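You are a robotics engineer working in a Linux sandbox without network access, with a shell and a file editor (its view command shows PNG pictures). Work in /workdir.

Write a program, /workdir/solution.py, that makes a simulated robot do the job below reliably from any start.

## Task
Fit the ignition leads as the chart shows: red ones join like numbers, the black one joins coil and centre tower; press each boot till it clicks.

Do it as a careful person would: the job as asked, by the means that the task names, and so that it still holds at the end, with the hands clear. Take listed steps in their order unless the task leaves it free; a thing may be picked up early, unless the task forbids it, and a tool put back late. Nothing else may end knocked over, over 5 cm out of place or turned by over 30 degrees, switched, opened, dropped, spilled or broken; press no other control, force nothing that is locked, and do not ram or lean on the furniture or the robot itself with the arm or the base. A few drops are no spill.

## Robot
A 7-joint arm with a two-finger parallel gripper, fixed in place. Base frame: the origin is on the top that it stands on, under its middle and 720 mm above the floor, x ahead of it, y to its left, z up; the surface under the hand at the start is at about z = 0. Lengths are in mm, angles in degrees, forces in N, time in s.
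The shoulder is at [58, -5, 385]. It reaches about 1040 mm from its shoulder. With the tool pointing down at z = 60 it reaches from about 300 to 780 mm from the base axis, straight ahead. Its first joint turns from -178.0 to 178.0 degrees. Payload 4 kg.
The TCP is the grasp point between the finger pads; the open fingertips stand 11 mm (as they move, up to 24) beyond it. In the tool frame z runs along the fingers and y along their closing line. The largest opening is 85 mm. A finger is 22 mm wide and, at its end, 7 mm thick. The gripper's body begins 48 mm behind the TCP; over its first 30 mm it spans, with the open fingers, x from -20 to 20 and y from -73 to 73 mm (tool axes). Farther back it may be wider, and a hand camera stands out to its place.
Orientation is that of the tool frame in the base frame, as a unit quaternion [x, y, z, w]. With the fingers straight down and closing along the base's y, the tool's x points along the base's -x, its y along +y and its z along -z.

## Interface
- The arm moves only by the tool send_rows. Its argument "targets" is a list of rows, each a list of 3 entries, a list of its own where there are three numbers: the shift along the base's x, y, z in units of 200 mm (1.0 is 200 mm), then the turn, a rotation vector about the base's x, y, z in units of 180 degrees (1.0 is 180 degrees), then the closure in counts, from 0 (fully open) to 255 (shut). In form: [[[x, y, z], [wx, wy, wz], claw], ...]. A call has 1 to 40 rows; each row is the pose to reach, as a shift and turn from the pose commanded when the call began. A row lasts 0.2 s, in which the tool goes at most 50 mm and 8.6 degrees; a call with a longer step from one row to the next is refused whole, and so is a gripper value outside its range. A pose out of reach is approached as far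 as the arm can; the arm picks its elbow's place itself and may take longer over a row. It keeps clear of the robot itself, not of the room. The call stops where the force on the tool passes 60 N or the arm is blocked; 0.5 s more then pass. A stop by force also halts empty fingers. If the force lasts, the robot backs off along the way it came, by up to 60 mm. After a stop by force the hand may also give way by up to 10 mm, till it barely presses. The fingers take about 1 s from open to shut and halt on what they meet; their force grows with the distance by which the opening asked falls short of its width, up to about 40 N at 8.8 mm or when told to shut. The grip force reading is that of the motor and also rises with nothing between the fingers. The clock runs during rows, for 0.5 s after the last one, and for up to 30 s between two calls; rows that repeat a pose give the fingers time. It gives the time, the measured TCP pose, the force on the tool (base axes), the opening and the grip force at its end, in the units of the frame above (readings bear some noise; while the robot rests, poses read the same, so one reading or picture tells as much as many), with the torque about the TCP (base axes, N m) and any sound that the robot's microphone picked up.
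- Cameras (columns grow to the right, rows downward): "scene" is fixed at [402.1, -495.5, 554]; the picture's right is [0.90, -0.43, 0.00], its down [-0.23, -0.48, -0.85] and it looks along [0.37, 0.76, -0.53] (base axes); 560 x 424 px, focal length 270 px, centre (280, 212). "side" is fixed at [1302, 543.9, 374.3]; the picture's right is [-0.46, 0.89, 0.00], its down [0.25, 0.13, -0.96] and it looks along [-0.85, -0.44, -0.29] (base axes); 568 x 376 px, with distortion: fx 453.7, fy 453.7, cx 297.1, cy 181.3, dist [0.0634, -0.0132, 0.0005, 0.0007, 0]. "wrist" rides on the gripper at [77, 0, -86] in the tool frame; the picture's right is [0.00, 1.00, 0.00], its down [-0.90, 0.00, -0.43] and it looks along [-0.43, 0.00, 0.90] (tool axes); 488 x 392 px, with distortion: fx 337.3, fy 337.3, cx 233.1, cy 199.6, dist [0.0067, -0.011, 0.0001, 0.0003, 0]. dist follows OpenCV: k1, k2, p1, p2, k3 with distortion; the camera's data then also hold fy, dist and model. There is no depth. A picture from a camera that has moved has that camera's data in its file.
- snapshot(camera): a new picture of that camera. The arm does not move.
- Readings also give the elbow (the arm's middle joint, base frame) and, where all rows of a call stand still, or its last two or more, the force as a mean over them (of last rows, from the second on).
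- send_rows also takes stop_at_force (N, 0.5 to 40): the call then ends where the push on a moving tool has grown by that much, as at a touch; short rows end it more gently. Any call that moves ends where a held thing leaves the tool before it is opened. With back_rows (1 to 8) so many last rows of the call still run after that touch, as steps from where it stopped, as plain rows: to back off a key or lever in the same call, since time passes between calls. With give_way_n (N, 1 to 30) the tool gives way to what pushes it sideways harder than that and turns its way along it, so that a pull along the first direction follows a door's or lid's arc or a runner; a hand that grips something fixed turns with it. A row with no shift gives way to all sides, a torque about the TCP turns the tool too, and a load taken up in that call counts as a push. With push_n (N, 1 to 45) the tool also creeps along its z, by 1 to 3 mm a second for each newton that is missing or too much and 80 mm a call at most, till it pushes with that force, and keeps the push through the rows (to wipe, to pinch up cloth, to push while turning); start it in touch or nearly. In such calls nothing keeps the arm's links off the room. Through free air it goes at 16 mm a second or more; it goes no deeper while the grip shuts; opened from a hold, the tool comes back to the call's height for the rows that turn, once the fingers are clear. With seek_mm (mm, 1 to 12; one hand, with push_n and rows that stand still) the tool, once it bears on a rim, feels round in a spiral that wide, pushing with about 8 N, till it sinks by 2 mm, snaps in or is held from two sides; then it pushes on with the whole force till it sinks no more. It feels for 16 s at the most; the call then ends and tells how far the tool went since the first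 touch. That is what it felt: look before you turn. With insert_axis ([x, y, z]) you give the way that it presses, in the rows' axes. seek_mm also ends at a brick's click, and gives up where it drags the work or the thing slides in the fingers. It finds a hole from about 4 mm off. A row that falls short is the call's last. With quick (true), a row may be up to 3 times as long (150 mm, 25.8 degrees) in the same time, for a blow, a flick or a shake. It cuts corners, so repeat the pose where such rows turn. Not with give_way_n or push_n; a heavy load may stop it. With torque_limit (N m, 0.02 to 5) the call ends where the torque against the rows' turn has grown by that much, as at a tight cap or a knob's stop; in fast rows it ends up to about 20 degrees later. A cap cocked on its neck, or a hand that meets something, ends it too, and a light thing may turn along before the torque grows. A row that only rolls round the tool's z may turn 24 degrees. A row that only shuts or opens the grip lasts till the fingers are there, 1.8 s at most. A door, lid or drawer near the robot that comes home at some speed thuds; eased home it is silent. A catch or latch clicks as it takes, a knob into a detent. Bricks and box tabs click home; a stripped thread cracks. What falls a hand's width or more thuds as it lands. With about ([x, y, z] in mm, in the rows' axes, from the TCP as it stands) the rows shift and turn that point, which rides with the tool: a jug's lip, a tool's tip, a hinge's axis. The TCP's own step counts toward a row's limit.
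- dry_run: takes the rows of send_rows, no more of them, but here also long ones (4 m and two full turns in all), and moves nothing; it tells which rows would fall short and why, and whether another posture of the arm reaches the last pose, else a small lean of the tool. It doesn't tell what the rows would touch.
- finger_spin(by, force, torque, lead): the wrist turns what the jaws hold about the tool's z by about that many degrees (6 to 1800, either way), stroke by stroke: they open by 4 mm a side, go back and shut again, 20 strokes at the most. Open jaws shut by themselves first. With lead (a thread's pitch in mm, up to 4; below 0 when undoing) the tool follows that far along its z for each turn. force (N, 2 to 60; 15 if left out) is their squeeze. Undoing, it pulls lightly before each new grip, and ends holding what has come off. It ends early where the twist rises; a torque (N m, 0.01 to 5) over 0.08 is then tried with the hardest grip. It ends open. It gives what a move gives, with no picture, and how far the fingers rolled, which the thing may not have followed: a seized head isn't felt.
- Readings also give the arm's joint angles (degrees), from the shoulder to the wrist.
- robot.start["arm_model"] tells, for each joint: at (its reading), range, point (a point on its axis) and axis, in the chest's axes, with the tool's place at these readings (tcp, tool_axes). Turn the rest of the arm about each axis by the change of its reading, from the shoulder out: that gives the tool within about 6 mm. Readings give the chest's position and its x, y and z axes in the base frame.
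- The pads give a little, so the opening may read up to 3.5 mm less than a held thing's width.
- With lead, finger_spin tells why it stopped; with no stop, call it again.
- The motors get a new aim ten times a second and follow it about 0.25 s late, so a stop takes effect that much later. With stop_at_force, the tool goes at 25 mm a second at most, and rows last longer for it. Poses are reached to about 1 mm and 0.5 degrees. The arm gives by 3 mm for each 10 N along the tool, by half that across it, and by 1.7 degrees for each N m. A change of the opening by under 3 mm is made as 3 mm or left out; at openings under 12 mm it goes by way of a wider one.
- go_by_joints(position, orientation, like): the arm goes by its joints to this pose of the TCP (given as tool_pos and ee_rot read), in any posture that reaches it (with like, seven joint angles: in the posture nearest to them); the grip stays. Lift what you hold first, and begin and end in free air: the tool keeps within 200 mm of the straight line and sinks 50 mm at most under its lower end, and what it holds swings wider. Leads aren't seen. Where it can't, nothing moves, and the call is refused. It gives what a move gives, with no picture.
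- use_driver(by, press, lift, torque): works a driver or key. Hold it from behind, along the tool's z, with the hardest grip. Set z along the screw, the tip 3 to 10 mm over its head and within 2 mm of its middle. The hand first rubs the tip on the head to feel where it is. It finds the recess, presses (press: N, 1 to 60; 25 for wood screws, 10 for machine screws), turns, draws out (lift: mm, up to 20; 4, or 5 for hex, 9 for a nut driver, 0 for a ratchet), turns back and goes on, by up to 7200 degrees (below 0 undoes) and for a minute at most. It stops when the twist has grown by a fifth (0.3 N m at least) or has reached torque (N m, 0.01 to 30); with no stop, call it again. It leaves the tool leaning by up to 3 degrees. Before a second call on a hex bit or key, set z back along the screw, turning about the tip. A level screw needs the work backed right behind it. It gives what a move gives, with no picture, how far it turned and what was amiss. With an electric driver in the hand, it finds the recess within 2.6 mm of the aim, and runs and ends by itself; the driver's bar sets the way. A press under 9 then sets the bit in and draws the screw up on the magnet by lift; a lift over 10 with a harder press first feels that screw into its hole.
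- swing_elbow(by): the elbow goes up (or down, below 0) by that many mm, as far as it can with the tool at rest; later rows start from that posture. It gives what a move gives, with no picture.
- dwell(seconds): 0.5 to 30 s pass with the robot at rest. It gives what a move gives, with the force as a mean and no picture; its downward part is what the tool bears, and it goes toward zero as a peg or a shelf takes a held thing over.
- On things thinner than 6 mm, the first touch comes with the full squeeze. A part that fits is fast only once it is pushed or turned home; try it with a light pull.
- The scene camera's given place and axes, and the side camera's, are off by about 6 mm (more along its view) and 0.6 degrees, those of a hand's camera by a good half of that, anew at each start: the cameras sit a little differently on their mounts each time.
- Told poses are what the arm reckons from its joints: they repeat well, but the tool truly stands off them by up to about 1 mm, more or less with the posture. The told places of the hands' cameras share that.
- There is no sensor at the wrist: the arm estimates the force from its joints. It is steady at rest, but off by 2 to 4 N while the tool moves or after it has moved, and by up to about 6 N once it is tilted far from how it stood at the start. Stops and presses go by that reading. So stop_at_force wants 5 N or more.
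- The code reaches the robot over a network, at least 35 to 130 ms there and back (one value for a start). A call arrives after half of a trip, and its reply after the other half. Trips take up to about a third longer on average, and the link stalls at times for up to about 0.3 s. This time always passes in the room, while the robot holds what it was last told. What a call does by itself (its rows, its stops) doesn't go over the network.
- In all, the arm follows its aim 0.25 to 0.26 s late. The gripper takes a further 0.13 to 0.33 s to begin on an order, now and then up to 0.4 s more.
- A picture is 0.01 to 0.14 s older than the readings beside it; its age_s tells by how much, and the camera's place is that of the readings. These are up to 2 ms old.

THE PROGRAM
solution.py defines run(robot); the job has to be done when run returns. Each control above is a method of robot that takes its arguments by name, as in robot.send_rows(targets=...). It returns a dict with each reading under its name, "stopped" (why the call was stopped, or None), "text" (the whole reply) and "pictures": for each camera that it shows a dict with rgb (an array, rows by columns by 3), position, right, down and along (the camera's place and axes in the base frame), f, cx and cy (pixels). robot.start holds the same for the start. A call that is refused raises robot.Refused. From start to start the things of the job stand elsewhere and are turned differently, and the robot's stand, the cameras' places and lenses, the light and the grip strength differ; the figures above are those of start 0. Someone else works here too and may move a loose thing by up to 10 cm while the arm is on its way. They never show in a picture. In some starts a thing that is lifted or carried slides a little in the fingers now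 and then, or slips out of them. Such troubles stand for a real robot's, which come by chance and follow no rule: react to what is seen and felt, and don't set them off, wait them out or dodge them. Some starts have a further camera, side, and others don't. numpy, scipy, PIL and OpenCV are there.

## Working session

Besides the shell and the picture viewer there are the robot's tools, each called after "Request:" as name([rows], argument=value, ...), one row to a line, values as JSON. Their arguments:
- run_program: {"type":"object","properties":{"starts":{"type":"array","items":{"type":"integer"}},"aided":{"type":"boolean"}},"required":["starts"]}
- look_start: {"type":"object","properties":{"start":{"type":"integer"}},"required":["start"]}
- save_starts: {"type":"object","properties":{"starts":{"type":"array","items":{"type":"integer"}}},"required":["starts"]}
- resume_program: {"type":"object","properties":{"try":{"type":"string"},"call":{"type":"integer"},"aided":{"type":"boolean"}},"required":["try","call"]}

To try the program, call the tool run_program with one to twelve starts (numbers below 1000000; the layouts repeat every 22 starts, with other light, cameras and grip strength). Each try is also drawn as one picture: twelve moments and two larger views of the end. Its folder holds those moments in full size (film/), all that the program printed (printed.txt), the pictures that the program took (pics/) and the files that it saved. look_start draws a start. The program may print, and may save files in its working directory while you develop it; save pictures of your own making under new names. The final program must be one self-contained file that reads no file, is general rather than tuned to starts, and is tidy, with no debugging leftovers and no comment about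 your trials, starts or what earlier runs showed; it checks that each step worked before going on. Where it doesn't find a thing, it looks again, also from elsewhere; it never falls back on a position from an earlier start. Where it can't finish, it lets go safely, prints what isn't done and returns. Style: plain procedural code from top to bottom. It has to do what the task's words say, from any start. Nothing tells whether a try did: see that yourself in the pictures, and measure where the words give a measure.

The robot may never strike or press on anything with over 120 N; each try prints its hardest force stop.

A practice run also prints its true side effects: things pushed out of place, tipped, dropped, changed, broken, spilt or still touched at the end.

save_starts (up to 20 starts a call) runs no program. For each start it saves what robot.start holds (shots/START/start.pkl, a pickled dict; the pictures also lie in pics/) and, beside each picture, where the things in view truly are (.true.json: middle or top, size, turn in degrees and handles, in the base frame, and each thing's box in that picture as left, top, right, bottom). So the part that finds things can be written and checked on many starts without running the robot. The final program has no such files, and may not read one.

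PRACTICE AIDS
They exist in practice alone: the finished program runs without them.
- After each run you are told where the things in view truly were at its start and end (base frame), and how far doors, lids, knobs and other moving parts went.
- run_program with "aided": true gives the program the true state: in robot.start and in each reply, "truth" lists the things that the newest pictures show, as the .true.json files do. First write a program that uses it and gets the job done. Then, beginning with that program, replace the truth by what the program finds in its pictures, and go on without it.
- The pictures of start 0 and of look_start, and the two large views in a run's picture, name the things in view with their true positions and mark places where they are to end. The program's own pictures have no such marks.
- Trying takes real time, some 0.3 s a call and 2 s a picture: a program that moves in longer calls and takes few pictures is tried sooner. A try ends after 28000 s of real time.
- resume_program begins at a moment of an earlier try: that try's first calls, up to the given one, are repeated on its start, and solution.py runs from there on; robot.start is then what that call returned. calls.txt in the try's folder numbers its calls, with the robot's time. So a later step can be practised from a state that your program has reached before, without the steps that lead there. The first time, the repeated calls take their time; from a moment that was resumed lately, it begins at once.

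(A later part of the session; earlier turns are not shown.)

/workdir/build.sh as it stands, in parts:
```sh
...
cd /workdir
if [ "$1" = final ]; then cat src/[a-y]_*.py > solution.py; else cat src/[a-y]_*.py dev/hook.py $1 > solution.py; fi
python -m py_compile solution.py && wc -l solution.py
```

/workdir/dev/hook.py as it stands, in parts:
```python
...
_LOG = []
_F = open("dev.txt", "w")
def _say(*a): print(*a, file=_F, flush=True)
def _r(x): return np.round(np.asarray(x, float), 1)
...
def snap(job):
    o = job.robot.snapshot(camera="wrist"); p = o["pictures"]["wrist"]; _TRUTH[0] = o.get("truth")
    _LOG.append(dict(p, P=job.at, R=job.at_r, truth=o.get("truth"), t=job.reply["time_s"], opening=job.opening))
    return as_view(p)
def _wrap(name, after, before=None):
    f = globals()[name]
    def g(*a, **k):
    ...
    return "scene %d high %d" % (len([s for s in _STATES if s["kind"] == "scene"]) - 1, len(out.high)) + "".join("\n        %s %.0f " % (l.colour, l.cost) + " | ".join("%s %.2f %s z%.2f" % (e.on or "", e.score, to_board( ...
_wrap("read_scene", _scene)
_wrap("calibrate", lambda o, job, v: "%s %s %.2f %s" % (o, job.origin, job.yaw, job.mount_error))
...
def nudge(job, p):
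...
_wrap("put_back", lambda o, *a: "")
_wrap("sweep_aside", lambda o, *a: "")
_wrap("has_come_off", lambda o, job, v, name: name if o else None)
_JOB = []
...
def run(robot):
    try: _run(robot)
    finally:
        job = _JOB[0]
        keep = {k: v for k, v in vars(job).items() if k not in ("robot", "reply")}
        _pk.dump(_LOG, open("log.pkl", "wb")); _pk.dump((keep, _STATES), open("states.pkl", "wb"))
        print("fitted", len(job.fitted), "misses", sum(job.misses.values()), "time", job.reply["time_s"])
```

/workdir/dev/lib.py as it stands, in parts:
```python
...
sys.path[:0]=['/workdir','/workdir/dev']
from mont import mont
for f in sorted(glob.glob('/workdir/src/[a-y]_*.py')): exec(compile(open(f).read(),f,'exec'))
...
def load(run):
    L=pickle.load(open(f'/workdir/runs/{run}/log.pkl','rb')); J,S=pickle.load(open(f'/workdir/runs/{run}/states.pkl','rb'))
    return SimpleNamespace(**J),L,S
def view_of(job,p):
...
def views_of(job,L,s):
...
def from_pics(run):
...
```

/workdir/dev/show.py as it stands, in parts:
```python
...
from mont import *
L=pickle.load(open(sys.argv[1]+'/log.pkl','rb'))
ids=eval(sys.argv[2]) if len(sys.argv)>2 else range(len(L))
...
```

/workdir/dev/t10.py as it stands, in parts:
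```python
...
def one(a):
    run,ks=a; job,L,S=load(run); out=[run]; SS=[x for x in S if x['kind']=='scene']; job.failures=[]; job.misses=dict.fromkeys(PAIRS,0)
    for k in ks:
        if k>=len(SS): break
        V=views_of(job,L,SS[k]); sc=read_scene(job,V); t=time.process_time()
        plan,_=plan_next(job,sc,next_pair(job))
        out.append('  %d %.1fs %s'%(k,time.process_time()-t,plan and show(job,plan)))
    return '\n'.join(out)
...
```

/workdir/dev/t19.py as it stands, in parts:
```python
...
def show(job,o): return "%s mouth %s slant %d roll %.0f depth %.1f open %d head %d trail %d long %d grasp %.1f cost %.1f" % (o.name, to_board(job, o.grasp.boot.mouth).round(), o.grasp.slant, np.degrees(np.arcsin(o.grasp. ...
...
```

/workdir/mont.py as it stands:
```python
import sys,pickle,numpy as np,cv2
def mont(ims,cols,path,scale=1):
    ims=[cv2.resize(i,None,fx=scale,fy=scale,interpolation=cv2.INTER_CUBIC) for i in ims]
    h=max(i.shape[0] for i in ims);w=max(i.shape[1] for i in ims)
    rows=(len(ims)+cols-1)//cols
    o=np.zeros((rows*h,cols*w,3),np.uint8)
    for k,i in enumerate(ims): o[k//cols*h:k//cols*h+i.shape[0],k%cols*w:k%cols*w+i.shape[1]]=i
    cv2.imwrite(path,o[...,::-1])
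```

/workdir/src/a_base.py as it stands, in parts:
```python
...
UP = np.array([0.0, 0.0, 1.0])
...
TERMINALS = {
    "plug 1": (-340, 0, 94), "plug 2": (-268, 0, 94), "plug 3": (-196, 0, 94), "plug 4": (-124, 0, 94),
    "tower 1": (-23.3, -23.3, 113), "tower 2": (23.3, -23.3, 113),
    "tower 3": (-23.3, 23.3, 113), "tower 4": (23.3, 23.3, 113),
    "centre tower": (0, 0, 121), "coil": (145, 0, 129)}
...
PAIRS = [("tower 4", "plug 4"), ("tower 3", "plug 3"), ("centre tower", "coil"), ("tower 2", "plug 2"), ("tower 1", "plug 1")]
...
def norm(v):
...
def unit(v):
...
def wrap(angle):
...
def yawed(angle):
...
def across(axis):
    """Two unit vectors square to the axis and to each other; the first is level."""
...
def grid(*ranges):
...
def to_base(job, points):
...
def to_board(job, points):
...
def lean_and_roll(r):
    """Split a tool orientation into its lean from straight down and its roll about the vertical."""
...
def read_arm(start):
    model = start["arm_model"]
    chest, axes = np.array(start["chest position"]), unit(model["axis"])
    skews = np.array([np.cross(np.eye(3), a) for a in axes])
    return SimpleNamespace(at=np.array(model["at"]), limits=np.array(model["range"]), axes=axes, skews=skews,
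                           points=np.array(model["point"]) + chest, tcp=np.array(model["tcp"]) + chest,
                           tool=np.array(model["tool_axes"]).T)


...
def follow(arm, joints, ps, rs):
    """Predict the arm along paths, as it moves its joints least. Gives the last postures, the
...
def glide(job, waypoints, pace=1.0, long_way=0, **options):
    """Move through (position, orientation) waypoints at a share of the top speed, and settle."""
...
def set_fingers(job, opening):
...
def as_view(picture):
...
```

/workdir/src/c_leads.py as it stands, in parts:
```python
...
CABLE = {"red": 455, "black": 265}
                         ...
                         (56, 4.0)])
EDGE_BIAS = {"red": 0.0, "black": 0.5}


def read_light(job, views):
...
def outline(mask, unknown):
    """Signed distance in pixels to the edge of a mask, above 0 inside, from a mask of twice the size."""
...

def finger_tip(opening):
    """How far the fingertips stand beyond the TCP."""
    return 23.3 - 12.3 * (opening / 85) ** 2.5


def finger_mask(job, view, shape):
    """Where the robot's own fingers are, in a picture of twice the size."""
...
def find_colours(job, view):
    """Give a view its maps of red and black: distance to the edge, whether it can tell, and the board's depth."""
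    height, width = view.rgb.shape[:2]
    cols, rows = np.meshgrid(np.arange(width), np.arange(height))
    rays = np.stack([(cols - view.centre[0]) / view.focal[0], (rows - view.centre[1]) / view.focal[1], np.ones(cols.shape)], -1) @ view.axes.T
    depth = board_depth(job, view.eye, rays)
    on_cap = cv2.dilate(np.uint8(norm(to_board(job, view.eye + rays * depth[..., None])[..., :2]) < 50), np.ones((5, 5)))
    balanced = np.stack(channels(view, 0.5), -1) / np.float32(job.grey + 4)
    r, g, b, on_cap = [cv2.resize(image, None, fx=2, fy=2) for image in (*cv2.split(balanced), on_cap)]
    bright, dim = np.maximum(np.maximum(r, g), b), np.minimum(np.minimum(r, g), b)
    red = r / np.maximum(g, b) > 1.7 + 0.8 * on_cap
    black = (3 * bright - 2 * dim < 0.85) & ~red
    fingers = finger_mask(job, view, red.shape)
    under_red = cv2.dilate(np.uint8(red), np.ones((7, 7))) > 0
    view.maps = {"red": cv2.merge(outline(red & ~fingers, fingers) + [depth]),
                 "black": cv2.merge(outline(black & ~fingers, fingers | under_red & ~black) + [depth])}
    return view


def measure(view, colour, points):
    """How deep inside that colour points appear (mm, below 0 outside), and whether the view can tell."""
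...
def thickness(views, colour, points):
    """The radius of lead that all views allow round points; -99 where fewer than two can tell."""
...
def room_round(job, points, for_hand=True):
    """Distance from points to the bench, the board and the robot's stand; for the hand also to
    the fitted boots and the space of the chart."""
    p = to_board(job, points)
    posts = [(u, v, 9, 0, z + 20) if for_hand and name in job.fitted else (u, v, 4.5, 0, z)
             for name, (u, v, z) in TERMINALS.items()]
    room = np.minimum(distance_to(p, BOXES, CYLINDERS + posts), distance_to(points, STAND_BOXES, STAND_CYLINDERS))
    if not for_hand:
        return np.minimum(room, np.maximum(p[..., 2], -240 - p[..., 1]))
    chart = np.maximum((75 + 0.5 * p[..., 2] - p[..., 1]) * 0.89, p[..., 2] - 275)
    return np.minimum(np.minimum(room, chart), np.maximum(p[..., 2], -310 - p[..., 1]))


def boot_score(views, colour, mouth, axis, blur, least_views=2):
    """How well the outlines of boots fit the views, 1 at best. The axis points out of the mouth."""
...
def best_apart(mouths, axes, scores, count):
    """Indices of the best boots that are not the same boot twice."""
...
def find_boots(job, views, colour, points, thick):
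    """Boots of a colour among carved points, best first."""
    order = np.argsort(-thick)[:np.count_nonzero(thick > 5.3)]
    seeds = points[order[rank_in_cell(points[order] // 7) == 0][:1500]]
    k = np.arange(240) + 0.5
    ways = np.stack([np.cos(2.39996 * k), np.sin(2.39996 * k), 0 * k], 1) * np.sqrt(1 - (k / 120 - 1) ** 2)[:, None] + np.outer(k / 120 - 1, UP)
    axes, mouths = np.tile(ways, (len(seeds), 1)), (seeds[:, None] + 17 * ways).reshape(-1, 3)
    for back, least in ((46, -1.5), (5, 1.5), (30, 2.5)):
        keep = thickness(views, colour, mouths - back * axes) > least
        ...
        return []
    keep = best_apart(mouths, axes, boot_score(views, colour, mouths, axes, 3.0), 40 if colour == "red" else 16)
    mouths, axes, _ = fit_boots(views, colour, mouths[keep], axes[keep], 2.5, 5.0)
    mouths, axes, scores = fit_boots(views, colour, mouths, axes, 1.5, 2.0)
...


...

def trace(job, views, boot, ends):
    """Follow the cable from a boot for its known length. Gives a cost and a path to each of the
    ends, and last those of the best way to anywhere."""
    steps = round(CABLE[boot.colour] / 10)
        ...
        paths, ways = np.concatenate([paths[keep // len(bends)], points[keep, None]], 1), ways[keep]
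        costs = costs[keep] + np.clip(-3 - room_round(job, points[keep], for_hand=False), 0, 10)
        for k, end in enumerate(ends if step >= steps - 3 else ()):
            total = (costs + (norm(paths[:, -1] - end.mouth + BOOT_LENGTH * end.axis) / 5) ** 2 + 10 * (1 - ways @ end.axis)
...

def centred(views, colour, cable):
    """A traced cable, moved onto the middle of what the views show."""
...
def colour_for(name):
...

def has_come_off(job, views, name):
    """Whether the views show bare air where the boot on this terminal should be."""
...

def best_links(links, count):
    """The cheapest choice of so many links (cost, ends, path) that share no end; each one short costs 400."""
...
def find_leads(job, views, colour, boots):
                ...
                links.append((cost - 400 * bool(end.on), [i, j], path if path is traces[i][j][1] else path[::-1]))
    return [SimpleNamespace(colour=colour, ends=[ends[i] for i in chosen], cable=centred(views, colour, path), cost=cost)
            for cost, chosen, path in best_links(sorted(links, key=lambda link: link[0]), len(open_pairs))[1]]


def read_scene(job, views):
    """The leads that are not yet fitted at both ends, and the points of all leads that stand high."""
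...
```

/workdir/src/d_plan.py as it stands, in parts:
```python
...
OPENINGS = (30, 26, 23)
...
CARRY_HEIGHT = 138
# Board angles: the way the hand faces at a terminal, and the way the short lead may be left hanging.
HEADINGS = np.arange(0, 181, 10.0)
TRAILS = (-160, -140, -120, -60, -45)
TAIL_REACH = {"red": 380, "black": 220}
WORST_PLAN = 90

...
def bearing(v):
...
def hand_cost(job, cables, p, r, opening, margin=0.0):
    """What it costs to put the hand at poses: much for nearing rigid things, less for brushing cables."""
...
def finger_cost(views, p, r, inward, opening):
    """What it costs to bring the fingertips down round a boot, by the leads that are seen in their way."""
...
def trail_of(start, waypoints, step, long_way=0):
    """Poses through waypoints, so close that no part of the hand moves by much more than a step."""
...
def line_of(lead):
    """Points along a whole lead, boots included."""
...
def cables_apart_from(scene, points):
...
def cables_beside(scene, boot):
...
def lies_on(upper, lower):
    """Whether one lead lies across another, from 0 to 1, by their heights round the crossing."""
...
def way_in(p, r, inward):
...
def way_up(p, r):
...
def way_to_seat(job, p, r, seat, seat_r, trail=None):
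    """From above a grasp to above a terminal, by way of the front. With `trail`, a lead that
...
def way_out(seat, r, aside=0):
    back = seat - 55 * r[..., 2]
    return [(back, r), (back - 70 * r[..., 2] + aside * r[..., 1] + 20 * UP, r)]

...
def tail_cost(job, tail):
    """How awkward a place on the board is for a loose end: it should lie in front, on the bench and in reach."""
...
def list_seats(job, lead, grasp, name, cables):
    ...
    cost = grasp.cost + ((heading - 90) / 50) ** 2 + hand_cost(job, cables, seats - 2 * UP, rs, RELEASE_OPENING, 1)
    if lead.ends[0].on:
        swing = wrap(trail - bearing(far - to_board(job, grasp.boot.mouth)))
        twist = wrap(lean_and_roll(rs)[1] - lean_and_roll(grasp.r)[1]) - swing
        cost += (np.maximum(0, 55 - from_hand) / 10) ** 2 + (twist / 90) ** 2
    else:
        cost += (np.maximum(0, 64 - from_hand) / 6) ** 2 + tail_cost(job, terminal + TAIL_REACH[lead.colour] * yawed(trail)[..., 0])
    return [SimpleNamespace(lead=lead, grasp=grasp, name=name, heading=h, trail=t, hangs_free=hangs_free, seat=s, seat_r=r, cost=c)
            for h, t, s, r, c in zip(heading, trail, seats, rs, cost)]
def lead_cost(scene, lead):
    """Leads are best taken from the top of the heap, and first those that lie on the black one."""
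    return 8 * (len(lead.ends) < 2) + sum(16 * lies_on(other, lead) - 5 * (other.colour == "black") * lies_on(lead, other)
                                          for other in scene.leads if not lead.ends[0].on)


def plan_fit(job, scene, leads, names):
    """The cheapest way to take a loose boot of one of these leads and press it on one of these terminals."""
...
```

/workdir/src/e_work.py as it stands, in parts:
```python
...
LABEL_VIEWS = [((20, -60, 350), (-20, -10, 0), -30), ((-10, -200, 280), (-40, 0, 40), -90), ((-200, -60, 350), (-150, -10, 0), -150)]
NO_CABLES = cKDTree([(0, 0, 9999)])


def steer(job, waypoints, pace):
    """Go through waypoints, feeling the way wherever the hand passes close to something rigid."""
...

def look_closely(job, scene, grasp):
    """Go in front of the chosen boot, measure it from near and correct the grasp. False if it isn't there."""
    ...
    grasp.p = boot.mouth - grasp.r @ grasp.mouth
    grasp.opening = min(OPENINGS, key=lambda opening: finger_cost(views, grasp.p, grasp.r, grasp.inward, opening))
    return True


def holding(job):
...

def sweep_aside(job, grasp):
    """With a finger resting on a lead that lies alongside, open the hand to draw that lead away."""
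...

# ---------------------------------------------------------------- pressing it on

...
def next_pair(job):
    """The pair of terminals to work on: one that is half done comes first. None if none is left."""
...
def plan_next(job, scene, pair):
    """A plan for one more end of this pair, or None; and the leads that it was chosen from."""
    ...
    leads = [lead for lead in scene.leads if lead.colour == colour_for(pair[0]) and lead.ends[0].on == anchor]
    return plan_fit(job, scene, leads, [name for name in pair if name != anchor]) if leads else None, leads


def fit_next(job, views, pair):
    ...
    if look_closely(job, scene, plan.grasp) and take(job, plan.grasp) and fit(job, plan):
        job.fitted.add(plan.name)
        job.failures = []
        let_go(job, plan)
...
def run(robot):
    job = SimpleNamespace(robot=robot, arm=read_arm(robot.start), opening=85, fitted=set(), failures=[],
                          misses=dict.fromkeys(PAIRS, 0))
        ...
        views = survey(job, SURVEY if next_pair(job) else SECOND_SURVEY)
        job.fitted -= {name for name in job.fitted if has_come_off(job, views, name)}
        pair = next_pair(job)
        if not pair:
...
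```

```bash
cd /workdir && cp -r src dev/src_v2 && python - <<'EOF'
import re
def sub(f,a,b):
    s=open(f).read(); assert s.count(a)==1,(f,a,s.count(a)); open(f,'w').write(s.replace(a,b))
C='src/c_leads.py'; D='src/d_plan.py'; E='src/e_work.py'; A='src/a_base.py'
# wide dark areas tell nothing
sub(C,'''def finger_tip(opening):''','''def wide_parts(mask, radius):
    """The parts of a mask that a disc of this radius fits into."""
    cores = cv2.distanceTransform(np.uint8(mask), cv2.DIST_L2, 5) > radius
    return cv2.distanceTransform(np.uint8(~cores), cv2.DIST_L2, 5) < radius + 8


def finger_tip(opening):''')
sub(C,'''"black": cv2.merge(outline(black & ~fingers, fingers | under_red & ~black) + [depth])}''',
'''"black": cv2.merge(outline(black, fingers | under_red & ~black | wide_parts(black, 44)) + [depth])}''')
sub(C,'''    black = (3 * bright - 2 * dim < 0.85) & ~red
    fingers = finger_mask(job, view, red.shape)
''','''    fingers = finger_mask(job, view, red.shape)
    black = (3 * bright - 2 * dim < 0.85) & ~red & ~fingers
''')
sub(C,'''    keep = best_apart(mouths, axes, boot_score(views, colour, mouths, axes, 3.0), 40 if colour == "red" else 16)
''','''    scores = [boot_score(views, colour, mouths[k:k + 5000], axes[k:k + 5000], 3.0) for k in range(0, len(mouths), 5000)]
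    keep = best_apart(mouths, axes, np.concatenate(scores), 40 if colour == "red" else 24)
''')
# trace avoiding cables that belong to other leads
sub(C,'''def trace(job, views, boot, ends):
    """Follow the cable from a boot for its known length. Gives a cost and a path to each of the
    ends, and last those of the best way to anywhere."""''','''def trace(job, views, boot, ends, others=NO_CABLES):
    """Follow the cable from a boot for its known length, shunning the cables of other leads.
    Gives a cost and a path to each of the ends, and last those of the best way to anywhere."""''')
sub(C,'''        costs = costs[keep] + np.clip(-3 - room_round(job, points[keep], for_hand=False), 0, 10)
''','''        costs = (costs[keep] + np.clip(-3 - room_round(job, points[keep], for_hand=False), 0, 10)
                 + 4 * (others.query(points[keep], distance_upper_bound=9)[0] < 9))
''')
sub(C,'''EDGE_BIAS = {"red": 0.0, "black": 0.5}
''','''EDGE_BIAS = {"red": 0.0, "black": 0.5}
NO_CABLES = cKDTree([(0, 0, 9999)])
''')
sub(E,'''NO_CABLES = cKDTree([(0, 0, 9999)])
''','')
sub(C,'''    return [SimpleNamespace(colour=colour, ends=[ends[i] for i in chosen], cable=centred(views, colour, path), cost=cost)
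            for cost, chosen, path in best_links(sorted(links, key=lambda link: link[0]), len(open_pairs))[1]]
''','''    leads = [SimpleNamespace(colour=colour, ends=[ends[i] for i in chosen], cable=centred(views, colour, path), cost=cost)
             for cost, chosen, path in best_links(sorted(links, key=lambda link: link[0]), len(open_pairs))[1]]
    whole = [lead.cable for lead in leads if len(lead.ends) == 2]
    for lead in leads:
        if whole and len(lead.ends) == 1:
            lead.cable = centred(views, colour, trace(job, views, lead.ends[0], [], cKDTree(np.concatenate(whole)))[-1][1])
    return leads
''')
s=open(C).read(); i=s.index('def has_come_off'); j=s.index('def best_links')
s=s[:i]+'''def is_bare(job, views, name):
    """Whether the views show a terminal bare (True) or with its boot on (False); None if they don't tell."""
    points = to_base(job, TERMINALS[name]) + np.outer((5, 10, 15), UP)
    bare, covered = 0, 0
    for view in views:
        (red, known), (black, _) = measure(view, "red", points), measure(view, "black", points)
        own = red if colour_for(name) == "red" else black
        bare, covered = bare + (known & (np.maximum(red, black) < -3)).sum(), covered + (known & (own > 3)).sum()
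    return True if bare >= max(3, covered / 2) else False if covered >= 5 and not bare else None


'''+s[j:]
open(C,'w').write(s)
sub(C,'''    chart = np.maximum((75 + 0.5 * p[..., 2] - p[..., 1]) * 0.89, p[..., 2] - 275)
''','''    chart = np.minimum(np.maximum((75 + 0.5 * p[..., 2] - p[..., 1]) * 0.89, p[..., 2] - 275), 320 - p[..., 1])
''')
sub(C,"the fitted boots and the space of the chart.","the fitted boots, the space of the chart and the wall behind it.")
# the upper arm never leans back
sub(A,'''    return SimpleNamespace(at=np.array(model["at"]), limits=np.array(model["range"]), axes=axes, skews=skews,''',
'''    limits = np.array(model["range"])
    limits[1, 0] = -25  # the upper arm is not to lean back toward the wall
    return SimpleNamespace(at=np.array(model["at"]), limits=limits, axes=axes, skews=skews,''')
# black lead
sub(D,'''# Board angles: the way the hand faces at a terminal, and the way the short lead may be left hanging.
HEADINGS = np.arange(0, 181, 10.0)
TRAILS = (-160, -140, -120, -60, -45)
TAIL_REACH = {"red": 380, "black": 220}
''','''# Board angles: the way the hand faces at a terminal, and the way the short lead is swung so
# that its free end comes to rest against the red leads over the plugs.
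HEADINGS = np.arange(0, 181, 10.0)
TRAILS = (-165, -150, -135)
TAIL_REACH = 380
''')
sub(D,'''    if lead.ends[0].on:
        swing = wrap(trail - bearing(far - to_board(job, grasp.boot.mouth)))
        twist = wrap(lean_and_roll(rs)[1] - lean_and_roll(grasp.r)[1]) - swing
        cost += (np.maximum(0, 55 - from_hand) / 10) ** 2 + (twist / 90) ** 2
    else:
        cost += (np.maximum(0, 64 - from_hand) / 6) ** 2 + tail_cost(job, terminal + TAIL_REACH[lead.colour] * yawed(trail)[..., 0])
''','''    cost += (np.maximum(0, 64 - from_hand) / (10 if lead.ends[0].on and lead.colour == "red" else 6)) ** 2
    if lead.ends[0].on:
        swing = wrap(trail - 90) - wrap(bearing(far - to_board(job, grasp.boot.mouth)) - 90)
        twist = wrap(lean_and_roll(rs)[1] - lean_and_roll(grasp.r)[1]) - swing
        cost += (twist / 90) ** 2
    elif not hangs_free:
        cost += tail_cost(job, terminal + TAIL_REACH * yawed(trail)[..., 0])
''')
sub(D,'''    back = seat - 55 * r[..., 2]
    return''','''    back = seat - 55 * unit(r[..., 2] + 0.4 * unit(r[..., 2] * (1, 1, 0)))
    return''')
sub(D,'''    """Leads are best taken from the top of the heap, and first those that lie on the black one."""
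    return 8 * (len(lead.ends) < 2) + sum(16 * lies_on(other, lead) - 5 * (other.colour == "black") * lies_on(lead, other)
                                          for other in scene.leads if not lead.ends[0].on)
''','''    """A lead that hangs over the bench's edge is taken before it can slide off. Others are best
    taken from the top of the heap, and first those that lie on the black one."""
    if lead.ends[0].on:
        return 0
    if np.count_nonzero(lead.cable[:, 2] < -12) > 3 and lead.ends[0].score > 0.7:
        return -100
    return 8 * (len(lead.ends) < 2) + sum(16 * lies_on(other, lead) - 5 * (other.colour == "black") * lies_on(lead, other)
                                          for other in scene.leads)
''')
sub(E,'''    return plan_fit(job, scene, leads, [name for name in pair if name != anchor]) if leads else None, leads
''','''    names = [name for name in pair if name != anchor and (anchor or name != "coil")]
    return plan_fit(job, scene, leads, names) if leads else None, leads
''')
sub(E,'''        job.fitted -= {name for name in job.fitted if has_come_off(job, views, name)}
''','''        for name in job.clicked:
            bare = is_bare(job, views, name)
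            if bare is not None:
                job.fitted = job.fitted - {name} if bare else job.fitted | {name}
''')
sub(E,'''        job.fitted.add(plan.name)
''','''        job.clicked.add(plan.name)
        job.fitted.add(plan.name)
''')
sub(E,'opening=85, fitted=set(), failures=[],','opening=85, clicked=set(), fitted=set(), failures=[],')
# pushing a boot clear of a neighbour
s=open(E).read(); i=s.index('def sweep_aside'); j=s.index('# ---------------------------------------------------------------- pressing')
s=s[:i]+'''def draw_aside(job, grasp):
    """With a finger resting on a lead that lies alongside, push the boot clear of that lead."""
    start = job.at - grasp.inward
    nudge(job, start)
    set_fingers(job, 20)
    glide(job, [(start + 22 * grasp.free_side, job.r)], 0.12, stop_at_force=12)
    moved = ((job.at - start) @ grasp.free_side) * grasp.free_side
    grasp.p, grasp.boot.mouth = grasp.p + moved, grasp.boot.mouth + moved


def take(job, grasp):
    """Close the fingers on the boot, and note how it lies in them. False if they didn't get it."""
    if grasp.opening != job.opening:
        set_fingers(job, grasp.opening)
    if not steer(job, [(grasp.p - 20 * grasp.inward, grasp.r)], 0.5):
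        return False
    lag = job.p - job.at
    for attempt in range(2):
        glide(job, [(grasp.p + lag, grasp.r)], 0.15, stop_at_force=9)
        short = (grasp.p - job.at) @ grasp.inward
        if short < min(2.5, grasp.depth - 2.5):
            mouth, axis = (grasp.boot.mouth - job.at) @ job.at_r, grasp.boot.axis @ job.at_r
            job.mouth, job.slant = mouth * (1, 0, 1), np.degrees(np.arctan2(axis[2], axis[0]))
            set_fingers(job, 0)
            return holding(job)
        if attempt or short > grasp.depth + 3:
            break
        draw_aside(job, grasp)
    return False


'''+s[j:]
open(E,'w').write(s)
sub(E,'''    grasp.opening = min(OPENINGS, key=lambda opening: finger_cost(views, grasp.p, grasp.r, grasp.inward, opening))
''','''    grasp.opening = min(OPENINGS, key=lambda opening: finger_cost(views, grasp.p, grasp.r, grasp.inward, opening))
    grasp.free_side = free_side(job, views, boot)
''')
sub(E,'''def look_closely(job, scene, grasp):''','''def free_side(job, views, boot):
    """The level direction, square to a boot, in which least lies beside it."""
    sides = np.outer((-1, 1), across(boot.axis)[0])
    back, out, down = grid(np.arange(5, 45, 5), (13, 16, 20, 26, 32), (0, 4)).T
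    clutter = []
    for side in sides:
        points = boot.mouth - np.outer(back, boot.axis) + np.outer(out, side) - np.outer(down, UP)
        taken = np.maximum(*[thickness(views, colour, points) for colour in CABLE]) > 0
        clutter.append(((taken | (room_round(job, points) < 2)) / out).sum())
    return sides[np.argmin(clutter)]


def look_closely(job, scene, grasp):''')
H='dev/hook.py'
sub(H,'_wrap("sweep_aside", lambda o, *a: "")','_wrap("draw_aside", lambda o, job, g: "%s" % _r(g.free_side @ job.axes))')
sub(H,'_wrap("has_come_off", lambda o, job, v, name: name if o else None)','_wrap("is_bare", lambda o, job, v, name: "%s %s" % (name, o) if o is not False else None)')
# incremental dumps
sub(H,'''    return as_view(p)
def _wrap''','''    _pk.dump(_LOG[-1], _LF); _LF.flush()
    return as_view(p)
def _wrap''')
sub(H,'_F = open("dev.txt", "w")','_F = open("dev.txt", "w"); _LF = open("log.pkl", "wb")')
sub(H,'''_wrap("read_scene", _scene)''','''def _dump(job, *a): _pk.dump(({k: v for k, v in vars(job).items() if k not in ("robot", "reply")}, _STATES), open("states.pkl", "wb"))
_wrap("read_scene", _scene, _dump)''')
sub(H,'''        keep = {k: v for k, v in vars(job).items() if k not in ("robot", "reply")}
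        _pk.dump(_LOG, open("log.pkl", "wb")); _pk.dump((keep, _STATES), open("states.pkl", "wb"))
''','''        _dump(job)
''')
sub('dev/lib.py',"L=pickle.load(open(f'/workdir/runs/{run}/log.pkl','rb')); J,S","L=load_log(f'/workdir/runs/{run}'); J,S")
sub('dev/lib.py',"from mont import mont","from mont import mont, load_log")
sub('dev/show.py',"pickle.load(open(sys.argv[1]+'/log.pkl','rb'))","load_log(sys.argv[1])")
open('mont.py','a').write('''
def load_log(folder):
    f=open(folder+'/log.pkl','rb'); L=[]
    while True:
        try: x=pickle.load(f)
        except EOFError: return L
        L+=x if isinstance(x,list) else [x]
''')
EOF
cat > dev/t14.py <<'EOF'
from lib import *
from multiprocessing import Pool
def one(run):
    job,L,S=load(run); out=[run]
    for n,s in list(enumerate([x for x in S if x['kind']=='scene']))[eval('slice(%s)'%sys.argv[2])]:
        V=views_of(job,L,s); t=time.process_time()
        st={n:is_bare(job,V,n) for n in TERMINALS}
        odd={n:b for n,b in st.items() if b is not (n not in job.fitted)}
        sc=read_scene(job,V)
        T={tuple(t['centre']):t for k in s.get('ids',range(s['pic']-s['n'],s['pic'])) for t in L[k]['truth'] or [] if 'boot' in t['name']}; C=np.array(list(T) or [(0,0,0)])
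        msg=' '.join('%s%.0f(%s)'%(l.colour[0],l.cost,','.join(e.on or '%.0f'%norm(C-e.mouth+25*e.axis).min() for e in l.ends)) for l in sc.leads)
        out.append('  %d n%d %.1fs hi %d %s %s'%(n,s['n'],time.process_time()-t,len(sc.high),msg,odd or ''))
    return '\n'.join(out)
if __name__=='__main__':
    for o in Pool(2).map(one,sys.argv[1].split(),1): print(o)
EOF
export OMP_NUM_THREADS=1 OPENBLAS_NUM_THREADS=1; time python dev/t14.py "014_start0 014_start6 014_start12 014_start15 014_start7 014_start10" "0,10"
```

```text
014_start0
  0 n4 3.9s hi 2031 r-1(3,2) r-1(2,2) r3(2,2) r7(2,1) b30(1,1) {'plug 2': None}
  1 n4 3.5s hi 3671 r-361(plug 4,1) r-1(2,2) r6(2,2) r14(2,1) b37(1,1) 
  2 n4 3.7s hi 1938 r-4(2,2) r-3(2,3) r3(2,1) b23(1,1) {'plug 2': None}
  3 n4 3.5s hi 2640 r-357(plug 3,2) r-3(2,2) r9(2,1) b26(1,1) 
  4 n4 3.2s hi 1958 r-3(2,2) r3(2,1) b21(1,1) {'plug 2': None}
  5 n4 3.5s hi 3382 r-4(3,1) r-4(1,3) b-135(centre tower,101) {'plug 2': None}
  6 n7 4.9s hi 3680 r8(3,1) r12(1,2) b-352(centre tower,1) {'plug 2': None}
  7 n4 3.7s hi 2686 r2(3,1) r4(1,2) b-100(coil) 
  8 n7 4.6s hi 3449 r6(3,1) r16(1,3) b-349(coil,3) 
  9 n4 3.1s hi 3803 r-4(1,2) r-4(3,1) {'tower 1': None, 'coil': None}
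014_start6
  0 n4 3.6s hi 2098 r11(1,1) r24(2,2) r31(1,1) r77(2,11) b79(3,2) 
  1 n4 3.6s hi 3197 r-327(plug 4,3) r6(1,1) r24(2,3) r31(2,6) b62(3,2) 
  2 n4 3.2s hi 2246 r22(1,1) r32(2,2) r82(2,13) b77(3,2) 
  3 n4 3.0s hi 3278 r-345(plug 3,1) r36(2,3) r76(2,12) b60(3,2) 
  4 n4 2.8s hi 2439 r27(2,2) r77(2,10) b69(3,2) 
  5 n4 2.7s hi 1774 r27(2,2) r99(2,12) b-100(centre tower) 
  6 n7 4.7s hi 2296 r40(2,2) r47(2,1) b-356(centre tower,2) 
  7 n4 3.8s hi 1980 r24(2,2) r100(2,11) b-100(centre tower) 
  8 n7 6.2s hi 7646 r24(2,2) r29(1,2) b-225(centre tower,105) 
  9 n4 3.4s hi 3141 r25(2,2) r100(2,14) b-100(centre tower) {'plug 2': None}
014_start12
  0 n4 3.4s hi 628 r3(2,2) r8(2,2) r20(2,5) r26(2,2) b230(2,7) {'coil': None}
  1 n4 3.0s hi 944 r-344(plug 4,2) r21(2,2) r24(2,2) r24(2,4) b129(1,5) {'coil': None}
  2 n4 2.6s hi 893 r10(1,1) r11(1,1) r16(1,2) b129(1,6) {'coil': None}
  3 n4 3.1s hi 1433 r-346(plug 3,2) r10(2,2) r11(2,4) b101(1,5) {'coil': None}
  4 n4 2.4s hi 1050 r4(2,2) r8(2,2) b131(1,5) {'coil': None}
  5 n7 3.8s hi 1374 r7(2,2) r7(2,2) b120(1,5) {'coil': None}
  6 n4 2.5s hi 1566 r13(2,4) r16(2,2) b-100(centre tower) {'coil': None}
  7 n7 3.8s hi 1733 r30(2,4) r32(2,2) b-346(centre tower,1) {'coil': None}
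  8 n4 2.0s hi 1457 r10(2,2) r11(2,2) b-100(centre tower) {'coil': None}
  9 n7 3.7s hi 2226 r13(2,2) r16(2,2) b-331(centre tower,3) 
014_start15
  0 n4 3.4s hi 248 r1(1,1) r2(2,1) r9(1,1) r13(2,1) b35(2,1) 
  1 n4 3.4s hi 2402 r-343(plug 4,2) r-3(2,2) r7(1,1) r9(2,1) b43(2,1) 
  2 n4 3.1s hi 830 r4(2,1) r11(1,1) r12(1,1) b34(2,1) 
  3 n4 2.6s hi 928 r-332(plug 3,2) r-6(1,1) r19(1,2) b29(2,1) {'plug 2': None}
  4 n4 2.1s hi 948 r-4(1,1) r21(2,2) b36(2,1) 
  5 n4 3.7s hi 9411 r-9(1,1) r286(1) b-157(centre tower,105) {'coil': None}
  6 n7 4.3s hi 5413 r5(1,1) r10(1,1) b-350(centre tower,2) {'coil': None}
  7 n4 2.2s hi 2035 r-2(2,1) r5(2,2) b-100(centre tower) 
  8 n7 4.4s hi 8835 r-4(2,1) r3(2,2) b-110(centre tower,126) 
  9 n4 1.9s hi 1622 r-3(2,1) r1(1,2) b-100(centre tower) 
014_start7
  0 n4 3.4s hi 580 r10(2,1) r14(2,2) r24(2,2) r48(1,17) b35(2,2) {'coil': None}
  1 n4 3.2s hi 691 r-345(plug 4,2) r9(2,2) r18(1,1) r24(1,2) b16(2,2) {'coil': None}
  2 n4 2.7s hi 531 r1(1,1) r10(1,1) r16(1,2) b18(2,2) {'coil': None}
  3 n4 2.2s hi 861 r-337(plug 3,2) r-9(1,1) r25(1,2) b27(2,2) {'coil': None}
  4 n4 2.2s hi 815 r-6(1,1) r-5(2,1) b33(2,2) {'coil': None}
  5 n4 1.7s hi 1585 r-5(1,2) r6(1,1) b-358(centre tower,1) {'plug 3': None, 'coil': None}
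  6 n4 2.2s hi 1319 r-6(1,2) r14(1,2) b-343(centre tower,1) {'plug 3': None, 'coil': None}
  7 n4 1.6s hi 1235 r-2(2,2) r-1(1,1) {'coil': None}
  8 n4 1.8s hi 1636 r-359(plug 2,1) r4(1,2) {'coil': None}
  9 n4 1.8s hi 1900 r-3(1,2) {'coil': None}
014_start10
  0 n4 3.6s hi 1165 r-3(2,1) r-3(2,1) r1(3,1) r15(1,2) b53(1,1) {'plug 2': None}
  1 n4 3.7s hi 1472 r-350(plug 4,1) r-5(1,2) r-3(2,1) r28(1,2) b50(1,2) {'plug 2': None, 'coil': None}
  2 n4 3.3s hi 1239 r-4(2,1) r-3(2,1) r27(1,2) b48(1,1) {'plug 2': None}
  3 n4 3.4s hi 1928 r-349(plug 3,1) r-1(2,1) r1(1,2) b44(1,1) 
  4 n4 3.7s hi 2345 r42(1,2) r96(1,1) b43(3,2) {'plug 2': None, 'tower 2': None}
  5 n4 3.1s hi 3338 r16(2,1) r87(1,2) b-100(centre tower) {'plug 2': None, 'tower 2': None}
  6 n7 4.2s hi 3377 r33(2,1) r85(1,2) b-341(centre tower,3) {'plug 2': None, 'tower 2': None}
  7 n4 2.8s hi 2689 r21(2,1) r92(1,2) b-100(centre tower) {'plug 2': None, 'tower 2': None}
  8 n7 4.3s hi 5250 r19(2,1) r89(1,2) b-203(centre tower,95) {'tower 2': None}
  9 n4 2.6s hi 2543 r22(2,1) r97(1,2) b-142(centre tower,114) {'tower 2': None}
real	1m54.690s
user	3m31.275s
sys	0m1.853s
```

```bash
cd /workdir && export OMP_NUM_THREADS=1 OPENBLAS_NUM_THREADS=1; sed -i "s/job.failures=\[\]; job.misses/job.arm.limits[1,0]=-25; job.misses/" dev/t10.py; python dev/t10.py "[('014_start0',[4]),('014_start6',[4]),('014_start10',[4]),('014_start12',[4,5]),('014_start15',[4]),('014_start7',[4,5,6]),('014_start11',[4,5]),('014_start19',[4,5]),('014_start2',[8,9,10])]"; cat > dev/t18.py <<'EOF'
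from lib import *
job,L=from_pics('014_start20'); ref,_,S=load('014_start19'); job.arm=ref.arm
V=[view_of(job,L[k]) for k in range(7,11)]
sc=read_scene(job,V)
for l in sc.leads:
    if len(l.ends)==1: print(to_board(job,l.cable)[::4].round())
s=S[0]; job.joints,job.p,job.r=s['joints'],s['p'],s['r']
o,_=plan_next(job,sc,PAIRS[0])
print("%s mouth %s slant %d roll %.0f depth %.1f open %d head %d trail %d long %d grasp %.1f cost %.1f" % (o.name, to_board(job, o.grasp.boot.mouth).round(), o.grasp.slant, np.degrees(np.arcsin(o.grasp.r[2,1])), o.grasp.depth, o.grasp.opening, o.heading, o.trail, o.grasp.long_way, o.grasp.cost, o.cost))
EOF
python dev/t18.py
```

```text
014_start0
  4 0.5s centre tower mouth [ 198. -124.    8.] slant 45 roll 0 depth 6.5 open 30 head 60 trail -165 long 0 grasp 0.0 cost 11.3
014_start6
  4 0.6s centre tower mouth [234. -98.   8.] slant 35 roll 0 depth 6.5 open 30 head 50 trail -165 long 0 grasp 4.3 cost 40.3
014_start10
  4 0.6s centre tower mouth [192. -85.   8.] slant 35 roll -12 depth 4.5 open 23 head 50 trail -165 long 0 grasp 14.6 cost 52.8
014_start12
  4 0.4s centre tower mouth [-160.  -45.   12.] slant 35 roll 24 depth 4.5 open 30 head 90 trail -150 long 0 grasp 47.6 cost 85.6
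  5 0.3s centre tower mouth [-160.  -46.   12.] slant 25 roll 24 depth 4.5 open 30 head 70 trail -150 long 0 grasp 37.0 cost 60.6
014_start15
  4 0.3s centre tower mouth [ 192. -149.    8.] slant 45 roll 12 depth 4.5 open 23 head 80 trail -165 long 0 grasp 10.1 cost 11.0
014_start7
  4 0.3s centre tower mouth [-148. -101.    8.] slant 25 roll -12 depth 4.5 open 30 head 110 trail -165 long 0 grasp 16.5 cost 27.0
  5 0.2s coil mouth [-223.  -10.  115.] slant 25 roll 36 depth 6.5 open 30 head 110 trail 180 long 0 grasp 3.3 cost 6.0
  6 0.2s coil mouth [-235.   -9.   82.] slant 35 roll 34 depth 6.5 open 30 head 100 trail 180 long 0 grasp 2.0 cost 9.6
014_start11
  4 0.4s centre tower mouth [209. -90.   8.] slant 55 roll -12 depth 4.5 open 30 head 80 trail -165 long 0 grasp 11.4 cost 25.0
  5 0.4s coil mouth [-232.  -12.   86.] slant 45 roll 24 depth 6.5 open 30 head 50 trail 180 long 0 grasp 3.1 cost 30.3
014_start19
  4 0.4s centre tower mouth [-214. -101.    8.] slant 25 roll 0 depth 6.5 open 30 head 100 trail -165 long 0 grasp 2.0 cost 10.9
  5 0.3s coil mouth [-221.  -13.  114.] slant 45 roll 27 depth 6.5 open 30 head 60 trail 180 long 0 grasp 0.8 cost 22.0
014_start2
  8 1.0s centre tower mouth [-141. -100.    8.] slant 25 roll 24 depth 4.5 open 30 head 120 trail -165 long 0 grasp 118.9 cost 129.5
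  9 0.3s centre tower mouth [222. -94.   8.] slant 55 roll -12 depth 4.5 open 30 head 90 trail -150 long 0 grasp 6.3 cost 12.1
  10 0.3s coil mouth [-224.  -12.  113.] slant 55 roll 35 depth 6.5 open 30 head 70 trail 180 long 0 grasp 2.5 cost 19.4
[[ 244. -160.   10.]
 [ 206. -174.    9.]
 [ 169. -188.   13.]
 [ 133. -204.   12.]
 [ 100. -224.   20.]
 [  66. -245.   19.]
 [  32. -266.   16.]
 [   0. -287.    6.]
 [ -28. -311.   -8.]
 [ -52. -326.  -35.]
 [ -77. -340.  -63.]
 [ -95. -353.  -97.]]
tower 4 mouth [ 291. -143.    8.] slant 55 roll -12 depth 4.5 open 30 head 130 trail -107 long 0 grasp -67.4 cost 10.0
```

```bash
cd /workdir && export OMP_NUM_THREADS=1 OPENBLAS_NUM_THREADS=1; cat >> dev/lib.py <<'EOF'
def show(job,o): return "%s mouth %s slant %d roll %.0f depth %.1f open %d head %d trail %d long %d grasp %.1f cost %.1f" % (o.name, to_board(job, o.grasp.boot.mouth).round(), o.grasp.slant, np.degrees(np.arcsin(o.grasp.r[2,1])), o.grasp.depth, o.grasp.opening, o.heading, o.trail, o.grasp.long_way, o.grasp.cost, o.cost)
def breakdown(job,sc,o):
    g=o.grasp; cables=cables_apart_from(sc,line_of(o.lead)); cb=cables_beside(sc,g.boot)
    lift=way_up(g.p,g.r); carry=way_to_seat(job,*lift[0],o.seat,o.seat_r,o.trail if o.hangs_free else None)
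    legs=[(w,cb,30,m) for w,m in zip(way_in(g.p,g.r,g.inward),(8,8,0,0))]+[(w,cables,17,2) for w in lift+carry]+[((o.seat,o.seat_r),cables,24,1)]+[(w,cables,24,0) for w in way_out(o.seat,o.seat_r)]
    j=job.joints; last=(job.p,job.r)
    for k,(w,c,op,m) in enumerate(legs):
        ps,rs=trail_of(last,[(w[0][None],w[1][None])],14,g.long_way if k==0 else 0); last=w
        j,room,links=follow(job.arm,j,ps,rs)
        print('     leg %d %s hand %.1f rigid %.1f arm %.0f low %.0f room %.0f %s'%(k,to_board(job,w[0]).round(),hand_cost(job,c,ps,rs,op,m).max(),hand_cost(job,NO_CABLES,ps,rs,op,m).max(),c.query(links)[0].min(),room_round(job,links[:,:,1:]).min(),room[0],j[0].round()))
EOF
cat > dev/t10.py <<'EOF'
from lib import *
for run,ks in eval(sys.argv[1]):
    job,L,S=load(run); print(run); SS=[x for x in S if x['kind']=='scene']; job.arm.limits[1,0]=-25; job.misses=dict.fromkeys(PAIRS,0)
    for k in ks:
        if k>=len(SS): break
        V=views_of(job,L,SS[k]); sc=read_scene(job,V); t=time.process_time()
        plan,_=plan_next(job,sc,next_pair(job))
        print('  %d %.1fs %s'%(k,time.process_time()-t,plan and show(job,plan)))
        if plan and len(sys.argv)>2: breakdown(job,sc,plan)
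EOF
python dev/t10.py "[('014_start6',[4]),('014_start10',[4]),('014_start12',[5]),('014_start11',[5]),('014_start19',[5])]" 1
```

```text
014_start6
  4 0.6s centre tower mouth [234. -98.   8.] slant 35 roll 0 depth 6.5 open 30 head 50 trail -165 long 0 grasp 4.3 cost 40.3
     leg 0 [ 119. -100.  200.] hand 0.2 rigid 0.0 arm 249 low 324 room 22 [ 21.  44.  -9.  95. -35.  10.  53.]
     leg 1 [ 160. -100.   93.] hand 1.8 rigid 0.0 arm 151 low 339 room 50 [ 20.  59. -14.  87. -34.   1.  56.]
     leg 2 [205. -99.  47.] hand 1.4 rigid 0.0 arm 87 low 314 room 59 [ 25.  67.  -9.  76. -35.   5.  54.]
     leg 3 [205. -99.  27.] hand 0.0 rigid 0.0 arm 73 low 298 room 56 [ 24.  70. -11.  75. -34.   3.  55.]
     leg 4 [205. -99. 110.] hand 0.1 rigid 0.1 arm 82 low 309 room 58 [ 27.  60.  -4.  77. -36.  11.  51.]
     leg 5 [  52. -130.  200.] hand 0.0 rigid 0.0 arm 144 low 312 room 37 [ 38.  59.  23.  52. -14.  80.  38.]
     leg 6 [  11. -102.  188.] hand 0.0 rigid 0.0 arm 130 low 328 room -1 [ 18.  80.  14.  20. -40. 118.  -4.]
     leg 7 [-25. -78. 178.] hand 0.0 rigid 0.0 arm 140 low 344 room 4 [ 11.  65.  14.  71. -58.  93. -19.]
     leg 8 [-51. -60. 170.] hand 0.0 rigid 0.0 arm 188 low 330 room 28 [ 12.  53.  16. 109. -80.  70. -20.]
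     leg 9 [-12. -14. 170.] hand 0.0 rigid 0.0 arm 178 low 330 room 36 [ 18.  53.  14. 108. -85.  66. -23.]
     leg 10 [-12. -14. 131.] hand 0.1 rigid 0.0 arm 155 low 332 room 37 [ 17.  58.  13. 107. -88.  65. -18.]
     leg 11 [-44. -52. 154.] hand 0.0 rigid 0.0 arm 161 low 333 room 37 [ 13.  55.  15. 108. -82.  69. -19.]
     leg 12 [-81. -96. 214.] hand 0.0 rigid 0.0 arm 188 low 329 room 37 [  8.  48.  20. 108. -72.  75. -24.]
014_start10
  4 0.6s centre tower mouth [192. -85.   8.] slant 35 roll -12 depth 4.5 open 23 head 50 trail -165 long 0 grasp 14.6 cost 52.8
     leg 0 [  79. -116.  199.] hand 0.0 rigid 0.0 arm 268 low 339 room 22 [  8.  44. -16.  98. -51.  19.  72.]
     leg 1 [ 119. -104.   93.] hand 0.0 rigid 0.0 arm 218 low 339 room 48 [  6.  61. -24.  91. -54.   7.  80.]
     leg 2 [165. -94.  48.] hand 5.8 rigid 0.0 arm 169 low 341 room 55 [ 13.  68. -20.  81. -54.   9.  78.]
     leg 3 [165. -89.  29.] hand 2.1 rigid 0.0 arm 157 low 325 room 56 [ 12.  70. -22.  81. -54.   7.  80.]
     leg 4 [165. -89. 110.] hand 6.0 rigid 0.0 arm 164 low 335 room 58 [ 17.  59. -13.  83. -54.  16.  71.]
     leg 5 [  35. -130.  200.] hand 0.0 rigid 0.0 arm 204 low 303 room 39 [ 41.  57.  27.  58. -17.  78.  41.]
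     leg 6 [   0. -103.  188.] hand 0.0 rigid 0.0 arm 158 low 314 room 2 [ 19.  76.  19.  29. -42. 115.   1.]
     leg 7 [-30. -79. 178.] hand 0.0 rigid 0.0 arm 166 low 344 room 5 [ 13.  65.  19.  73. -61.  95. -17.]
     leg 8 [-52. -62. 170.] hand 0.6 rigid 0.0 arm 206 low 330 room 25 [ 15.  54.  22. 109. -82.  74. -19.]
     leg 9 [-13. -16. 170.] hand 3.3 rigid 0.0 arm 231 low 329 room 36 [ 21.  53.  19. 109. -87.  70. -22.]
     leg 10 [-13. -16. 130.] hand 0.0 rigid 0.0 arm 210 low 332 room 36 [ 21.  59.  18. 108. -90.  70. -17.]
     leg 11 [-45. -54. 153.] hand 0.2 rigid 0.0 arm 217 low 332 room 36 [ 16.  56.  21. 109. -84.  74. -18.]
     leg 12 [-82. -98. 213.] hand 0.5 rigid 0.0 arm 232 low 328 room 36 [ 11.  49.  26. 108. -74.  79. -22.]
014_start12
  5 0.3s centre tower mouth [-160.  -46.   12.] slant 25 roll 24 depth 4.5 open 30 head 70 trail -150 long 0 grasp 37.0 cost 60.6
     leg 0 [ -86. -121.  208.] hand 0.0 rigid 0.0 arm 302 low 242 room 26 [ 52.  38.  42. 119.  18.  21. -38.]
     leg 1 [-110.  -91.   99.] hand 0.0 rigid 0.0 arm 190 low 263 room 26 [ 43.  54.  38. 118.  16.   4. -40.]
     leg 2 [-138.  -66.   50.] hand 0.0 rigid 0.0 arm 137 low 309 room 28 [ 37.  62.  36. 113.  16.  -0. -40.]
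     leg 3 [-136.  -58.   32.] hand 35.4 rigid 35.4 arm 119 low 328 room 32 [ 36.  65.  36. 113.  16.  -3. -40.]
     leg 4 [-136.  -58.  110.] hand 0.0 rigid 0.0 arm 133 low 313 room 30 [ 36.  53.  36. 115.  19.   5. -37.]
     leg 5 [ -71. -130.  200.] hand 0.0 rigid 0.0 arm 206 low 281 room 22 [  3.  27.  11. 123. -50.  22. -99.]
     leg 6 [ -54. -108.  188.] hand 0.0 rigid 0.0 arm 260 low 245 room 8 [  40.   43.    8.  137.  -74.  -48. -153.]
     leg 7 [-39. -90. 178.] hand 3.6 rigid 0.0 arm 165 low 256 room 11 [  44.   60.   11.  105. -127.  -68. -149.]
     leg 8 [-28. -76. 170.] hand 0.3 rigid 0.0 arm 132 low 342 room 25 [  33.   65.   13.   84. -149.  -84. -150.]
     leg 9 [ -7. -20. 170.] hand 0.0 rigid 0.0 arm 130 low 343 room 23 [  30.   62.   15.   93. -146.  -76. -152.]
     leg 10 [ -7. -20. 128.] hand 0.0 rigid 0.0 arm 96 low 343 room 21 [  30.   68.   15.   91. -146.  -73. -154.]
     leg 11 [-25. -69. 144.] hand 0.0 rigid 0.0 arm 99 low 345 room 22 [  32.   67.   13.   84. -149.  -81. -152.]
     leg 12 [ -47. -129.  194.] hand 0.0 rigid 0.0 arm 119 low 344 room 24 [  35.   65.   12.   74. -151.  -93. -148.]
014_start11
  5 0.4s coil mouth [-232.  -12.   86.] slant 45 roll 24 depth 6.5 open 30 head 50 trail 180 long 0 grasp 3.1 cost 30.3
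     leg 0 [-205.  -83.  304.] hand 0.0 rigid 0.0 arm 271 low 262 room 20 [ 39.  31.  46. 100. -32.  84. -88.]
     leg 1 [-212.  -54.  190.] hand 0.0 rigid 0.0 arm 271 low 265 room 33 [ 39.  40.  41. 112. -41.  68. -79.]
     leg 2 [-231.  -34.  129.] hand 0.0 rigid 0.0 arm 231 low 299 room 27 [ 37.  46.  36. 118. -49.  58. -71.]
     leg 3 [-221.  -22.  118.] hand 0.0 rigid 0.0 arm 217 low 300 room 27 [ 39.  47.  35. 118. -51.  57. -71.]
     leg 4 [-221.  -22.  148.] hand 0.0 rigid 0.0 arm 225 low 300 room 27 [ 40.  43.  37. 118. -47.  60. -75.]
     leg 5 [ -31. -130.  166.] hand 3.1 rigid 0.0 arm 237 low 304 room 29 [ 22.  53.  28.  87. -59.  71. -61.]
     leg 6 [ 95. -59. 178.] hand 3.8 rigid 0.0 arm 224 low 340 room 46 [ 25.  56.  18.  83. -73.  63. -52.]
     leg 7 [134. -13. 178.] hand 8.0 rigid 0.0 arm 192 low 340 room 54 [ 30.  57.  18.  80. -75.  60. -57.]
     leg 8 [134. -13. 140.] hand 3.1 rigid 0.0 arm 168 low 341 room 57 [ 30.  61.  16.  79. -77.  58. -53.]
     leg 9 [104. -49. 170.] hand 9.5 rigid 0.0 arm 179 low 341 room 55 [ 26.  57.  18.  82. -74.  62. -52.]
     leg 10 [ 72. -87. 240.] hand 2.0 rigid 0.0 arm 221 low 339 room 48 [ 23.  49.  21.  83. -69.  69. -56.]
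014_start19
  5 0.3s coil mouth [-221.  -13.  114.] slant 45 roll 27 depth 6.5 open 30 head 60 trail 180 long 0 grasp 0.8 cost 22.0
     leg 0 [-195. -103.  322.] hand 0.0 rigid 0.0 arm 251 low 339 room 24 [  6.  62.  78.  66. -30.  79.  52.]
     leg 1 [-202.  -67.  213.] hand 0.0 rigid 0.0 arm 175 low 343 room 39 [  3.  69.  74.  75. -35.  66.  54.]
     leg 2 [-220.  -41.  153.] hand 0.2 rigid 0.0 arm 138 low 347 room 52 [ -1.  74.  70.  74. -39.  60.  54.]
     leg 3 [-210.  -26.  145.] hand 0.0 rigid 0.0 arm 133 low 350 room 52 [ -1.  74.  70.  77. -39.  57.  57.]
     leg 4 [-210.  -26.  175.] hand 0.2 rigid 0.0 arm 140 low 348 room 53 [ -1.  71.  71.  77. -38.  60.  57.]
     leg 5 [ -20. -130.  177.] hand 1.4 rigid 0.0 arm 147 low 347 room 43 [ 19.  69.  69.  90. -28.  74.  59.]
     leg 6 [106. -67. 178.] hand 3.3 rigid 0.0 arm 174 low 334 room 36 [ 22.  66.  67. 109. -23.  69.  71.]
     leg 7 [136. -15. 178.] hand 5.4 rigid 0.0 arm 181 low 306 room 26 [ 20.  64.  67. 119. -22.  59.  76.]
     leg 8 [136. -15. 140.] hand 6.3 rigid 0.0 arm 154 low 307 room 26 [ 18.  68.  63. 119. -26.  56.  75.]
     leg 9 [113. -55. 170.] hand 3.5 rigid 0.0 arm 159 low 315 room 28 [ 21.  66.  66. 111. -23.  66.  71.]
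     leg 10 [ 88. -98. 240.] hand 3.0 rigid 0.0 arm 182 low 331 room 35 [ 24.  61.  71. 102. -18.  80.  69.]
```

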